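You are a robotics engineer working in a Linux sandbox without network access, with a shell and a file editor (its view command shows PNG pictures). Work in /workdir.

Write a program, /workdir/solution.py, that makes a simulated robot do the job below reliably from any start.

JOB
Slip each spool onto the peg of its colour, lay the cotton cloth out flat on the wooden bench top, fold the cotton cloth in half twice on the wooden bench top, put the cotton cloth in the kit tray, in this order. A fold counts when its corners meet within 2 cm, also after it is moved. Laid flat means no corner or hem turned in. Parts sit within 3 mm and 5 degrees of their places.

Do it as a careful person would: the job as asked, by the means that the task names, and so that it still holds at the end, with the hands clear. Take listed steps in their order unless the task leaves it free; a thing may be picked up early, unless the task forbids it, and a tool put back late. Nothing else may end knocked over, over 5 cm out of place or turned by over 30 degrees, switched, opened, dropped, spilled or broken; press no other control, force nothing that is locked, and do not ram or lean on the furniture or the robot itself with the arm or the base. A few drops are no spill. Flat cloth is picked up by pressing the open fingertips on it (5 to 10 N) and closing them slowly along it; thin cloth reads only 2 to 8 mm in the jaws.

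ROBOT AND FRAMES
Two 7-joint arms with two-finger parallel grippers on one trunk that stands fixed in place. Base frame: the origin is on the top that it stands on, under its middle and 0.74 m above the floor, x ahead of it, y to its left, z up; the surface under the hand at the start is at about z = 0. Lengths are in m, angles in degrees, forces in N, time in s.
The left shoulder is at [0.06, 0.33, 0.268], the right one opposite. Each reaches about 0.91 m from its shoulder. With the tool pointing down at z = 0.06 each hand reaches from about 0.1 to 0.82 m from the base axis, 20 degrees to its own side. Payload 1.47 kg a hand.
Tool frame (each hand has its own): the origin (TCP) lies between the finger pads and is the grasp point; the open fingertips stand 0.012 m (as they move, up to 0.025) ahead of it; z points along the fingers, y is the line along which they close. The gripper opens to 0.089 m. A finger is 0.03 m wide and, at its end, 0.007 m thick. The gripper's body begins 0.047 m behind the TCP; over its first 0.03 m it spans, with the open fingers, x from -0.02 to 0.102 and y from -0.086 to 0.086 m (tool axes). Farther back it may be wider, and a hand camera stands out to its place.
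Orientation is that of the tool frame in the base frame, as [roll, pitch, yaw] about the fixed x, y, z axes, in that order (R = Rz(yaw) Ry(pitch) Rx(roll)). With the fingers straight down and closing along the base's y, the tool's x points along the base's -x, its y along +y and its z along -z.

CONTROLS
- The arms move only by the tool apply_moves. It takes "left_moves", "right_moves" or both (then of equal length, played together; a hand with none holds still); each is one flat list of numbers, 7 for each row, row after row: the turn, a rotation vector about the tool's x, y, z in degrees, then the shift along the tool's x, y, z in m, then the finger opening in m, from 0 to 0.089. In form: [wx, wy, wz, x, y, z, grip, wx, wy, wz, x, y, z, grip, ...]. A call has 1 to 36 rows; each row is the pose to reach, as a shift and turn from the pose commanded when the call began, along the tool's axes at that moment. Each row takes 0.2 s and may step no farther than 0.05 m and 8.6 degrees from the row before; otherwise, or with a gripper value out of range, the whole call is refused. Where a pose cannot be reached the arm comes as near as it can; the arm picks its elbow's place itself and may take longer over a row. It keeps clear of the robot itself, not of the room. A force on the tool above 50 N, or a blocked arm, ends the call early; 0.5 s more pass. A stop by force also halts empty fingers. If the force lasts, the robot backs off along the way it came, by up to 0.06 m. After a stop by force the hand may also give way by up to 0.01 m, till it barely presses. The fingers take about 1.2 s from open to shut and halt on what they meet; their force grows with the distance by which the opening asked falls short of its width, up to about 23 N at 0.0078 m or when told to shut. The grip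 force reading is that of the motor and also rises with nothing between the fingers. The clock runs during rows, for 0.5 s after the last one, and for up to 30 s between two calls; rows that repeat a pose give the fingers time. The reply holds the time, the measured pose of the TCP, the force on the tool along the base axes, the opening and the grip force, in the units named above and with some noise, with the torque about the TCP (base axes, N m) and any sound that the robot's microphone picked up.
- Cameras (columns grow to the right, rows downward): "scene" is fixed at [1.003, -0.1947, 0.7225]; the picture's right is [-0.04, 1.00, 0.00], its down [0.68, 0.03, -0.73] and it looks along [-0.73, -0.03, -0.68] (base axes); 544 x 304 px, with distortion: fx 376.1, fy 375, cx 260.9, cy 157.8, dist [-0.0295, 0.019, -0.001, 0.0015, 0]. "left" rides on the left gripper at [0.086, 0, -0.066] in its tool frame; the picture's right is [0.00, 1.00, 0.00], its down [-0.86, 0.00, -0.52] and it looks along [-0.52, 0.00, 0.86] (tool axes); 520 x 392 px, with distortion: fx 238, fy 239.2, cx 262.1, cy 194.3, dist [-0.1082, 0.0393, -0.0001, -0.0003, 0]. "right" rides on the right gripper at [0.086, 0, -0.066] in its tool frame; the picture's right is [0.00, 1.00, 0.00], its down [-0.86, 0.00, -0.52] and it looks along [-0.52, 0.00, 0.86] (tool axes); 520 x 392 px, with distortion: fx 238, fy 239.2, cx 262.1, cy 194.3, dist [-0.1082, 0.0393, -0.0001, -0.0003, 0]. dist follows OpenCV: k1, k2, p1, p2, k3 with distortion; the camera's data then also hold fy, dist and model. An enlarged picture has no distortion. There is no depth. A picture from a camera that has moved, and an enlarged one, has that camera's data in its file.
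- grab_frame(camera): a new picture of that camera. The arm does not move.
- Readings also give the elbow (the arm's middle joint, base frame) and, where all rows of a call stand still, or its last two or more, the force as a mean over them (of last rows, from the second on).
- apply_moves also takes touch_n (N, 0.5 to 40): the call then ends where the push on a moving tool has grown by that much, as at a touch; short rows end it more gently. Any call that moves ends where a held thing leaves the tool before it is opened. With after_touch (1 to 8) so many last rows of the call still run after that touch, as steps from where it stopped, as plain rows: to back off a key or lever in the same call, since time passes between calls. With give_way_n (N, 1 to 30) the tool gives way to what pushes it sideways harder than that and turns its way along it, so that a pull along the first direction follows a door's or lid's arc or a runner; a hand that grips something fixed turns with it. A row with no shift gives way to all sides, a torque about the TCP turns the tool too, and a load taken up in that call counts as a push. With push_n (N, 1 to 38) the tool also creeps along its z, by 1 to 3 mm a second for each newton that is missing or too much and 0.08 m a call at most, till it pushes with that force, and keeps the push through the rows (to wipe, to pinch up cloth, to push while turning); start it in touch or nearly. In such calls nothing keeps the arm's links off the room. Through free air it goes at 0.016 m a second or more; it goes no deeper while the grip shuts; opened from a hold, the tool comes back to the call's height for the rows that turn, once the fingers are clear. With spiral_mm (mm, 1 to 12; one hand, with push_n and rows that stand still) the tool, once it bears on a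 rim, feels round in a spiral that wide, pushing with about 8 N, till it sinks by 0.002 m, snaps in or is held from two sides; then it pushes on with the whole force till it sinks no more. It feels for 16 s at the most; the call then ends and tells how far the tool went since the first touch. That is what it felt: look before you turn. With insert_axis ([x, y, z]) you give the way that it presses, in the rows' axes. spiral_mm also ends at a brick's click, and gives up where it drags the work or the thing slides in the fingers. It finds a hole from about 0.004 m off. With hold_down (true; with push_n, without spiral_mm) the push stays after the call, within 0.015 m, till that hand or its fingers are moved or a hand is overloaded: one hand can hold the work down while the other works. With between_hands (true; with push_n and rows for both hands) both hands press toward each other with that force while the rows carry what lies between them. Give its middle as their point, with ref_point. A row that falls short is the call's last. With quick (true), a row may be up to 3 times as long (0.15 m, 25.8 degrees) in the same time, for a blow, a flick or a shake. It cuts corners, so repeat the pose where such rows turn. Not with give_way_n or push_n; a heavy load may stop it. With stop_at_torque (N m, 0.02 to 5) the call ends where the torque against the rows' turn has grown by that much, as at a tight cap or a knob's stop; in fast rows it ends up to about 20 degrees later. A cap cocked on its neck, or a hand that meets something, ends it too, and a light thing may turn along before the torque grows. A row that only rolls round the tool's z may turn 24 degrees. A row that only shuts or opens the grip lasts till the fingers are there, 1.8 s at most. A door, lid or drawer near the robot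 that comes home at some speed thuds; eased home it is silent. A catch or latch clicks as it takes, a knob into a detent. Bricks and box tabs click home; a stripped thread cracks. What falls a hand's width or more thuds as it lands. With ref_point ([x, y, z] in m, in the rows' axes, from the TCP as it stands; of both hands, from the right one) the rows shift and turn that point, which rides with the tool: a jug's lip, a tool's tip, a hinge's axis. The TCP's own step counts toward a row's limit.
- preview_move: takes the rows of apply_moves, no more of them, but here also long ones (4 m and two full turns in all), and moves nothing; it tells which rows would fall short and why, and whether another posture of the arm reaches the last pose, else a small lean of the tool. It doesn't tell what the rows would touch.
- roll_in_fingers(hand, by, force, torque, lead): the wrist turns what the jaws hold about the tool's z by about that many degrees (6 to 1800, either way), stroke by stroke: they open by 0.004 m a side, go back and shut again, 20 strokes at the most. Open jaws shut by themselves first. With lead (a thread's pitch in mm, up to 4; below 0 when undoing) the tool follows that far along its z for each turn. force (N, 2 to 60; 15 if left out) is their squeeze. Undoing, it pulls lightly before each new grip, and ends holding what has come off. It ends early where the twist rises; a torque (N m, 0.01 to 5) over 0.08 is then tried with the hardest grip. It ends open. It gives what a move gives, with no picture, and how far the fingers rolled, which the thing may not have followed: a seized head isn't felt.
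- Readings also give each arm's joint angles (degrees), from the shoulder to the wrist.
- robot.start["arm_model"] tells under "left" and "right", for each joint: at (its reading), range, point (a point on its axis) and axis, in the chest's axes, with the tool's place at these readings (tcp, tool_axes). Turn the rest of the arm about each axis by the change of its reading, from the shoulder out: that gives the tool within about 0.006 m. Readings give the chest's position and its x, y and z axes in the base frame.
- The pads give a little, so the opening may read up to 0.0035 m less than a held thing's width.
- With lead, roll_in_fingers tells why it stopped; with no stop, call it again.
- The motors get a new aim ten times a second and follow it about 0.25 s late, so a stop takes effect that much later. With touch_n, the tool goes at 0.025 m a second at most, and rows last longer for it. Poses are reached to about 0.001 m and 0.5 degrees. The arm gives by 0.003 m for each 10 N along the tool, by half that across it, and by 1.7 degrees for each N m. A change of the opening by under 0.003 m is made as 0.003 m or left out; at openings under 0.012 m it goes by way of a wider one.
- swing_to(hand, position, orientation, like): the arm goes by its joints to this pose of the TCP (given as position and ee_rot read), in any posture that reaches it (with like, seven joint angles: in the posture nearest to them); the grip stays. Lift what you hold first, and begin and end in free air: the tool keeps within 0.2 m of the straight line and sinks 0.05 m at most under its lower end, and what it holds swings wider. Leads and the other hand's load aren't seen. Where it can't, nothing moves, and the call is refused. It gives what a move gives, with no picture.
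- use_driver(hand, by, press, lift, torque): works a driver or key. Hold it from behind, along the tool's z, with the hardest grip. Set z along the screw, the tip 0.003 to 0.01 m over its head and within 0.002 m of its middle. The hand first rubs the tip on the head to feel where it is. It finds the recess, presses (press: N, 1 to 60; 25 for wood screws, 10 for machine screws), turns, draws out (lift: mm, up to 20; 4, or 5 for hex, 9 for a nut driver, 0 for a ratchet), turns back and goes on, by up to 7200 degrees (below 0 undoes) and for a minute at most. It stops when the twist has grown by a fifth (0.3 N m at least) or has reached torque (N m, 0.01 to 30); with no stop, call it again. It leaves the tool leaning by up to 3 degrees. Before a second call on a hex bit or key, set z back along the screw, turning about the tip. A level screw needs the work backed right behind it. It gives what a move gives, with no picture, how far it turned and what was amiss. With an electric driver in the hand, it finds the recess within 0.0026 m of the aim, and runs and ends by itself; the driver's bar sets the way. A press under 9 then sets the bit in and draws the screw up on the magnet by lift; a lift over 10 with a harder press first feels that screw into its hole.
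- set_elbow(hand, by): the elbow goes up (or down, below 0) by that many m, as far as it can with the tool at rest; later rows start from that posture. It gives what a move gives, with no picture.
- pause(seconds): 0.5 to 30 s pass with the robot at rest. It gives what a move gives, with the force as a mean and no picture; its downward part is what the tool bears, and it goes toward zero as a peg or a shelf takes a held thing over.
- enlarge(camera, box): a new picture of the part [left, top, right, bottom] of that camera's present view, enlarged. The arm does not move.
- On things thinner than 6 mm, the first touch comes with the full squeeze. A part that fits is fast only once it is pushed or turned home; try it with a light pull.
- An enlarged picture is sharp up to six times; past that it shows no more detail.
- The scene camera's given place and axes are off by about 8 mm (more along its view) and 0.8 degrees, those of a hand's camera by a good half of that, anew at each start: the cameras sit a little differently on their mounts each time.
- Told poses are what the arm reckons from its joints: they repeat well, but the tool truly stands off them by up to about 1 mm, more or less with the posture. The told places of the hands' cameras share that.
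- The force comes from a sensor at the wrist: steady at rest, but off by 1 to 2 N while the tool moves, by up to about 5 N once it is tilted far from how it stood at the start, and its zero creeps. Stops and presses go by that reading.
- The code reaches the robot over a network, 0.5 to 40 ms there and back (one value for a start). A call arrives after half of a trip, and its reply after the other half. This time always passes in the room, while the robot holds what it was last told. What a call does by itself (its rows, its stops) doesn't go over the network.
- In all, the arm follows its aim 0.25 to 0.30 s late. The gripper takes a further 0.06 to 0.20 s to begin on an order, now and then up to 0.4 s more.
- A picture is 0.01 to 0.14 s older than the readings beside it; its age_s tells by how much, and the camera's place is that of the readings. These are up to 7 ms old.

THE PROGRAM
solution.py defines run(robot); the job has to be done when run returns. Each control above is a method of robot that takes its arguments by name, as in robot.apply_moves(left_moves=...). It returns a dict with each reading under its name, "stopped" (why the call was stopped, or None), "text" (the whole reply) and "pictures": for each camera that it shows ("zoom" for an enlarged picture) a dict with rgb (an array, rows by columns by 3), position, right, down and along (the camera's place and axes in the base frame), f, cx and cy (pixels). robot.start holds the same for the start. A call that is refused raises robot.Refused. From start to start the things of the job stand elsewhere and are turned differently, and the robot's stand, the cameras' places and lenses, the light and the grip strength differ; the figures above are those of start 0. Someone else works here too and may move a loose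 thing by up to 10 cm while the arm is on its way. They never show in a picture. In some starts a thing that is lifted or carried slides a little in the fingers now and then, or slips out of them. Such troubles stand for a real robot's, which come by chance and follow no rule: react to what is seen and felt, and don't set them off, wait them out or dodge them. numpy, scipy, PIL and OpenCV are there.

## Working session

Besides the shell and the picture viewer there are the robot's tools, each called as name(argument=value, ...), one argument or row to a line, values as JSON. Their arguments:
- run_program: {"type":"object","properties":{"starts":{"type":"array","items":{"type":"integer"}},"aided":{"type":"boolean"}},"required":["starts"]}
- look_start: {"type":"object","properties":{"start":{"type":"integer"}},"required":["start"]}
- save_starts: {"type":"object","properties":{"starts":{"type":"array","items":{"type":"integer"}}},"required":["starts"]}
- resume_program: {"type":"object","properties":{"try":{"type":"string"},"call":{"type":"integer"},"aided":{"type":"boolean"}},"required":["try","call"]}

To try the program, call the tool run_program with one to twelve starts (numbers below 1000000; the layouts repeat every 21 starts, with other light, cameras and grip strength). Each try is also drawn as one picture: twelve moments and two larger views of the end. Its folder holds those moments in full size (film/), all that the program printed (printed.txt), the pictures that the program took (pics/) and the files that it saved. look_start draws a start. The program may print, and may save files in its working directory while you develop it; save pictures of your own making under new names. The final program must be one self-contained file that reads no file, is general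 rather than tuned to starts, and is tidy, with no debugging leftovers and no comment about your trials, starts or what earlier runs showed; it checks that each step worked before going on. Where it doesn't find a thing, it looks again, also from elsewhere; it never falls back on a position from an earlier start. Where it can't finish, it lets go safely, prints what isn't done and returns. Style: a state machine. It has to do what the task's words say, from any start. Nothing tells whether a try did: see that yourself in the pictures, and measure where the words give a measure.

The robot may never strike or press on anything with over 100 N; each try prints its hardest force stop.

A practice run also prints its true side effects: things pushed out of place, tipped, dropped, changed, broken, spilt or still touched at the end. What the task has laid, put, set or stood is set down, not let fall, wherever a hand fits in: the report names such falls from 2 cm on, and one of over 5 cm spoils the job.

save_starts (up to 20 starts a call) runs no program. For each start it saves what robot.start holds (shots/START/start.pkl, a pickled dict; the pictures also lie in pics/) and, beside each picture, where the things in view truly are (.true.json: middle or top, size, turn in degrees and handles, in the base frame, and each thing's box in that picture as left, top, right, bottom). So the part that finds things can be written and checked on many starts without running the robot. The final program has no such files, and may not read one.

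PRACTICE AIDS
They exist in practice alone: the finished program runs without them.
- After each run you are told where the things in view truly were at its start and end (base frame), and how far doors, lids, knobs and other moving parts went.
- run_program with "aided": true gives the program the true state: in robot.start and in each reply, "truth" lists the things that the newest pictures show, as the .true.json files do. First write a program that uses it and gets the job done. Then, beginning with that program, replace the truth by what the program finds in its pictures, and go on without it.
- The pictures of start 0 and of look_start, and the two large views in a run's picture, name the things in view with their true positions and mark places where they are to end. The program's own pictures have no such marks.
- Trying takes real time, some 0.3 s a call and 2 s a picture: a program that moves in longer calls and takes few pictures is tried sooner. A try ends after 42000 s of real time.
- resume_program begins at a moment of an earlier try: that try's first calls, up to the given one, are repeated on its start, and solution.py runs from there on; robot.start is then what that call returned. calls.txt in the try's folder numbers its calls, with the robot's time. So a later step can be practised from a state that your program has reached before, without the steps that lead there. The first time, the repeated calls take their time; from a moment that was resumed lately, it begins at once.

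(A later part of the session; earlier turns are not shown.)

View /workdir/dev/v.png

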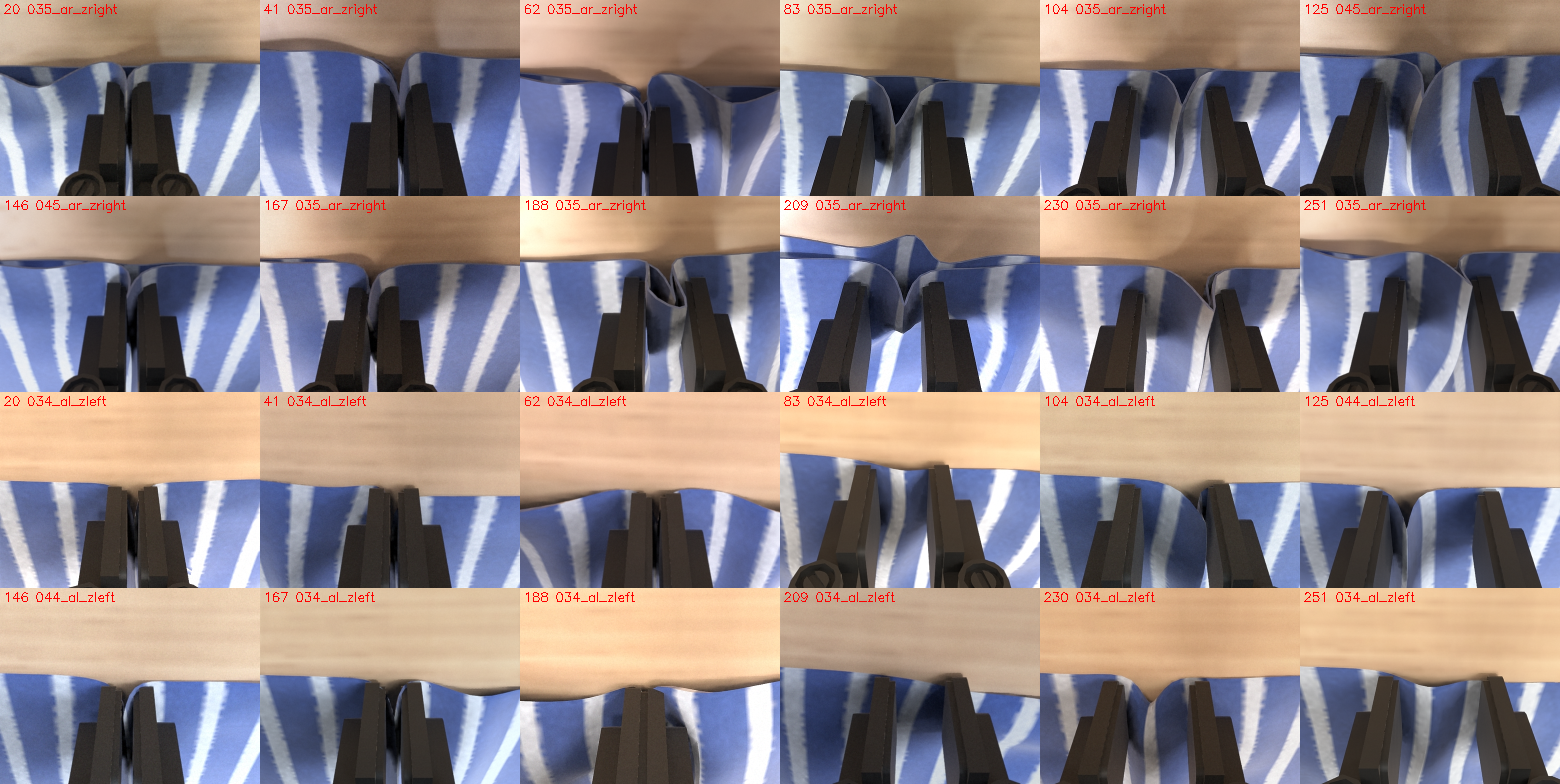

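```bash
cd /workdir; ls; ls src dev
```

```text
dev
pics
runs
shots
solution.py
src
start0
dev:
dry.py
e1.py
e10.py
e11.py
e12.py
e13.py
e14.py
e15.py
e16.py
e17.py
e18.py
e19.py
e2.py
e3.py
e4.py
e5.py
e6.py
e7.py
e8.py
e9.py
fake.py
geo.py
hooks.py
kin.py
lay.py
lib0.py
lib12.py
m1.png
m2.png
mont.py
off.py
offs.py
sheet.py
spr.py
tags.py
v.png
v1.png
x.py

src:
a_arms.py
```

```bash
cd /workdir; cat src/a_arms.py
```

```text
"""Spools onto their pegs; cloth laid flat, folded twice and put in the kit tray."""
import cv2
import numpy as np
from scipy import ndimage, optimize
from scipy.spatial.transform import Rotation

HANDS = ('left', 'right')
SIDE = {'left': 1, 'right': -1}
OTHER = {'left': 'right', 'right': 'left'}
OPEN = 0.089
DOWN = np.diag([-1.0, 1.0, -1.0])


# ---------------------------------------------------------------- small geometry

def unit(v):
    v = np.asarray(v, float)
    return v / max(np.linalg.norm(v), 1e-12)


def perp(v):
    return np.array([-v[1], v[0]])


def bearing(v):
    return float(np.degrees(np.arctan2(v[1], v[0])))


def towards(angle):
    return np.array([np.cos(np.radians(angle)), np.sin(np.radians(angle))])


def wrap(angle):
    return (angle + 180.0) % 360.0 - 180.0


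def dist(a, b):
    return float(np.linalg.norm(np.asarray(a) - np.asarray(b)))


def turn_between(a, b):
    return float(np.degrees(np.arccos(np.clip((np.trace(a.T @ b) - 1) / 2, -1, 1))))


def tool_axes(yaw, lean_x=0.0, lean_y=0.0):
    """Fingers down, the hand camera looking towards `yaw`; then the fingers lean towards x and y."""
    lean, turn = Rotation.from_rotvec([[lean_y, -lean_x, 0], [0, 0, yaw]], degrees=True).as_matrix()
    return lean @ turn @ DOWN


def fingertips(pose):
    """From the TCP to the middle between the fingertips, at the height of their lowest edge."""
    rot = tool_axes(*pose[3:6])
    ahead = 0.0245 - 0.0125 * np.clip((pose[6] - 0.035) / 0.054, 0, 1) ** 1.6
    return ahead * rot[:, 2] - [0, 0, 0.012 * abs(rot[2, 0]) + (pose[6] / 2 + 0.006) * abs(rot[2, 1])]


class Trouble(Exception):
    """A step did not go as planned; the state machine looks again and decides anew."""


# ---------------------------------------------------------------- the arms

class Arm:
    """Kinematics of one arm, and its shape as a set of balls."""
    RADII = np.array([.065, .065, .07, .055, .055, .055, .065, .06, .05, .05, .05, .055, .05, .06,
                      .048, .028, .04, .04, .036, .036, .034, .025, .022, .028, .028, .018, .018])
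    HAND = slice(14, None)

    def __init__(self, hand, model, chest):
        self.hand = hand
        self.at = np.array(model['at'])
        self.low, self.high = np.array(model['range']).T
        self.axis = np.array([unit(a) for a in model['axis']])
        self.point = np.array(model['point']) + chest
        self.tcp = np.array(model['tcp']) + chest
        self.tool = Rotation.from_matrix(np.array(model['tool_axes']).T).as_matrix()
        self.base = self.point[0, :2]

    def forward(self, q):
        turns = Rotation.from_rotvec(self.axis * (q - self.at)[:, None], degrees=True).as_matrix()
        rot, shift, points, axes = np.eye(3), np.zeros(3), [], []
        for turn, axis, point in zip(turns, self.axis, self.point):
            points.append(rot @ point + shift)
            axes.append(rot @ axis)
            shift = shift + rot @ (point - turn @ point)
            rot = rot @ turn
        return np.array(points), np.array(axes), rot @ self.tcp + shift, rot @ self.tool

    def inverse(self, q, position, rot, steps=12):
        """The joints that reach the pose with the least motion from q, or None."""
        q = np.array(q, float)
        for _ in range(steps):
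            points, axes, here, now = self.forward(q)
            error = np.r_[position - here, 0.3 * Rotation.from_matrix(rot @ now.T).as_rotvec()]
            if np.linalg.norm(error) < 5e-4:
                return q if np.all((q > self.low + 1) & (q < self.high - 1)) else None
            jac = np.vstack([np.cross(axes, position - points).T, 0.3 * axes.T])
            step = np.degrees(jac.T @ np.linalg.solve(jac @ jac.T + 1e-5 * np.eye(6), error))
            q += step * min(1.0, 20 / np.abs(step).max())
        return None

    def balls(self, q, grip):
        points, axes, tcp, rot = self.forward(q)
        shoulder, upper, elbow, wrist = points[0], points[2], points[3], points[4]
        bend = wrist + axes[4] * ((elbow - wrist) @ axes[4])
        top = tcp + rot[:, 2] * ((wrist - tcp) @ rot[:, 2])
        links = [shoulder * [1, 1, 0.2], shoulder * [1, 1, 0.6], shoulder,
                 0.67 * shoulder + 0.33 * upper, 0.33 * shoulder + 0.67 * upper, upper, elbow, bend,
                 0.75 * bend + 0.25 * wrist, 0.5 * (bend + wrist), 0.25 * bend + 0.75 * wrist, wrist, top,
                 elbow + 0.09 * SIDE[self.hand] * axes[3]]
        half = grip / 2
        hand = np.array([[0, 0, -.19], [0, .04 * SIDE[self.hand], -.165], [0, .018, -.135], [0, -.018, -.135],
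                         [0, .022, -.085], [0, -.022, -.085], [-.028, 0, -.11], [.093, 0, -.073], [.06, 0, -.1],
                         [0, half + .018, -.04], [0, -half - .018, -.04], [0, half, .005], [0, -half, .005]])
        return np.vstack([links, tcp + hand @ rot.T])

    def azimuth(self, position):
        return bearing(position[:2] - self.base)

    def ease(self, pose, recline):
        """Leans the tool so that the arm is not stretched out, nor its upper part reclined by more than this."""
        pose = pose.copy()
        for _ in range(30):
            along = tool_axes(*pose[3:6])[:, 2]
            top = pose[:3] - 0.247 * along - self.point[0]
            out = unit(top[:2])
            wrist = np.array([np.linalg.norm(top[:2]), top[2]]) - 0.076 * unit([-along[2], along[:2] @ out])
            span = np.linalg.norm(wrist)
            opening = np.arccos(np.clip((span ** 2 - 0.0347) / (0.5954 * span), -1, 1))
            back = np.degrees(np.arctan2(wrist[1], wrist[0]) + opening) - 79.8
            if span > 0.632:
                pose[4:6] += 2 * out
            elif back > recline or span < 0.146:
                pose[4:6] -= 2 * out
            else:
                break
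        return pose


class Rig:
    """Moves the two arms through waypoints, after playing each path through on the arm model.

    A pose is [x, y, z, yaw, lean_x, lean_y, opening]. A waypoint is a dict of what changes:
    p (place), tip (place of the fingertips), z, by (shift), yaw, lean, grip; rows and step slow it down; ease lets the tool lean.
    """
    REAR_LIMIT = -0.175
    RACK_FRONT = 0.08
    ELBOW_SWAY = 0.14
    POLE = np.array([[0.0, 0.0, z, r] for z, r in [(.04, .06), (.1, .06)] + [(z, .03) for z in np.arange(.15, .9, .04)]])

    def __init__(self, robot):
        self.robot = robot
        self.now = robot.start
        chest = np.array(self.now['chest position'])
        self.arm = {h: Arm(h, self.now['arm_model'][h], chest) for h in HANDS}
        self.grip = {h: min(self.width(h), OPEN) for h in HANDS}
        self.right_edge = -0.47

    def call(self, control, **arguments):
        try:
            reply = getattr(self.robot, control)(**arguments)
        except self.robot.Refused as refusal:
            raise Trouble(f'{control} was refused: {refusal}')
        if 'left_position' in reply:
            self.now = reply
        return reply

    def position(self, hand):
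        return np.array(self.now[hand + '_position'], float)

    def axes(self, hand):
        return Rotation.from_euler('xyz', self.now[hand + '_ee_rot'], degrees=True).as_matrix()

    def joints(self, hand):
        return np.array(self.now[hand + '_joint angles'], float)

    def force(self, hand):
        return np.array(self.now[hand + '_force'], float)

    def width(self, hand):
        return self.now[hand + '_width']

    def squeeze(self, hand):
        return self.now[hand + '_gripper_force']

    def pose(self, hand):
        rot = self.axes(hand)
        lean = unit(rot[:2, 2]) * np.degrees(np.arccos(np.clip(-rot[2, 2], -1, 1)))
        upright = DOWN @ tool_axes(0, *lean).T @ rot @ DOWN
        return np.array([*self.position(hand), bearing(upright[:, 0]), *lean, self.grip[hand]])

    def state(self):
        return {h: (self.pose(h), self.joints(h)) for h in HANDS}

    def _next_pose(self, hand, pose, q, way, recline):
        arm, goal = self.arm[hand], pose.copy()
        goal[:3] = np.add(way.get('p', way.get('tip', goal[:3])), way.get('by', 0.0))
        goal[2] = way.get('z', goal[2])
        goal[4:6] = way.get('lean', goal[4:6])
        goal[6] = way.get('grip', goal[6])
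        if 'yaw' in way:
            middle = pose[3] + wrap(arm.azimuth(goal) - arm.azimuth(pose)) - SIDE[hand] * q[6]
            goal[3] = middle + wrap(way['yaw'] - middle)
        for _ in range(2 if 'tip' in way else 1):
            if 'tip' in way:
                goal[:3] = np.array(way['tip']) - fingertips(goal)
            if way.get('ease'):
                goal = arm.ease(goal, recline)
        if 'tip' in way:
            goal[:3] = np.array(way['tip']) - fingertips(goal)
        return goal

    def gap(self, balls):
        """How far the arms are from each other, from the pole, from the wall and rack behind them and from swaying out."""
        radii = Arm.RADII
        gaps = [(np.linalg.norm(balls['left'][:, None] - balls['right'], axis=2) - radii[:, None] - radii).min()]
        beside = np.maximum(balls['right'][:, :2] - [self.RACK_FRONT, self.right_edge - 0.015], 0)
        gaps.append((np.linalg.norm(beside, axis=1) - radii).min())
        for own in balls.values():
            gaps.append((own[:, 0] - radii).min() - self.REAR_LIMIT)
            gaps.append(self.ELBOW_SWAY - abs((own[5, :2] - own[2, :2]) @ perp(unit(own[11, :2] - own[2, :2]))))
            gaps.append((np.linalg.norm(own[:, None] - self.POLE[:, :3], axis=2) - radii[:, None] - self.POLE[:, 3]).min())
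            gaps.append((np.linalg.norm(own[Arm.HAND, None] - own[:3], axis=2) - radii[Arm.HAND, None] - radii[:3]).min() + 0.015)
        return min(gaps)

    def plan(self, ways, state=None):
        """Rows for the hands and the state after them, or None if the path cannot be followed safely."""
        ways = {h: [w] if isinstance(w, dict) else w for h, w in ways.items()}
        eased = any(way.get('ease') for own in ways.values() for way in own)
        for recline in (29, 21, 12) if eased else (29,):
            planned = self._play(ways, dict(state or self.state()), recline)
            if planned:
                return planned
        return None

    def _play(self, ways, state, recline, step=0.047, turn=7.7):
        balls = {h: self.arm[h].balls(state[h][1], state[h][0][6]) for h in HANDS}
        least = min(0.0, self.gap(balls) - 0.004)
        rows = {h: [] for h in ways}
        for index in range(max(map(len, ways.values()))):
            legs, count = {}, 1
            for hand, own in ways.items():
                way = own[index] if index < len(own) else {}
                pose, q = state[hand]
                change = self._next_pose(hand, pose, q, way, recline) - pose
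                swept = 10 * turn_between(*(tool_axes(*(pose + t * change)[3:6]) for t in (0.45, 0.55)))
                count = max(count, way.get('rows', 1), int(np.ceil(swept / turn)),
                            int(np.ceil(np.linalg.norm(change[:3]) / way.get('step', step))))
                legs[hand] = pose, change
            for k in range(1, count + 1):
                for hand, (pose, change) in legs.items():
                    row = pose + change * k / count
                    rows[hand].append(row)
                    if k % 2 == 0 or k == count:
                        q = self.arm[hand].inverse(state[hand][1], row[:3], tool_axes(*row[3:6]))
                        if q is None:
                            return None
                        state[hand] = row, q
                        balls[hand] = self.arm[hand].balls(q, row[6])
                if (k % 2 == 0 or k == count) and self.gap(balls) < least:
                    return None
        return rows, state

    def can(self, *stages, state=None):
        """The state after these stages of waypoints, or None."""
        for ways in stages:
            planned = self.plan(ways, state)
            if planned is None:
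                return None
            state = planned[1]
        return state

    def move(self, ways, **options):
        """Follows the waypoints. Returns why the motion was stopped, or None."""
        planned = self.plan(ways)
        if planned is None:
            raise Trouble('no safe path')
        rows = planned[0]
        for first in range(0, len(next(iter(rows.values()))), 36):
            moves = {}
            for hand, own in rows.items():
                rot, here, flat = self.axes(hand), self.position(hand), []
                for row in own[first:first + 36]:
                    flat += [*Rotation.from_matrix(rot.T @ tool_axes(*row[3:6])).as_rotvec(degrees=True),
                             *(rot.T @ (row[:3] - here)), np.clip(row[6], 0, OPEN)]
                moves[hand + '_moves'] = [round(float(x), 5) for x in flat]
            stopped = self.call('apply_moves', **moves, **options)['stopped']
            for hand in rows:
                asked = moves[hand + '_moves'][-1]
                self.grip[hand] = min(self.width(hand), OPEN) if stopped and asked > 0.01 else asked
            if stopped:
                return stopped
            if 'push_n' not in options:
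                for hand, own in rows.items():
                    if dist(self.position(hand), own[first:first + 36][-1][:3]) > 0.015:
                        return 'the arm fell short'
        return None

    def go(self, ways, **options):
        stopped = self.move(ways, **options)
        if stopped:
            raise Trouble(stopped)

    def posture(self, hand, pose, flip=0):
        """Joints for the pose with the elbow up; flip (+1 or -1) turns the wrist over, for places near the shoulder."""
        arm = self.arm[hand]
        azimuth = arm.azimuth(pose)
        roll = SIDE[hand] * wrap(pose[3] - azimuth - 180 * (flip == 0))
        if flip:
            seed = [-SIDE[hand] * azimuth + 35 * flip, -15, -30 * flip, 140, 150 * flip, -55, wrap(roll + 45 * flip)]
        else:
            seed = [-SIDE[hand] * azimuth, -15, 0, 125, 0, 65, roll]
        return arm.inverse(seed, pose[:3], tool_axes(*pose[3:6]), steps=40)

    def swing(self, hand, pose, q):
        orientation = Rotation.from_matrix(tool_axes(*pose[3:6])).as_euler('xyz', degrees=True)
        reply = self.call('swing_to', hand=hand, position=pose[:3].tolist(), orientation=orientation.tolist(), like=q.tolist())
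        if reply['stopped']:
            raise Trouble(reply['stopped'])

    def level(self, hand):
        """Brings an elbow that has drifted sideways back up; the hand has to be in free air."""
        if abs(self.joints(hand)[2]) > 25:
            pose = self.pose(hand)
            q = self.posture(hand, pose)
            if q is not None and abs(q[2]) < 15:
                self.swing(hand, pose, q)
```

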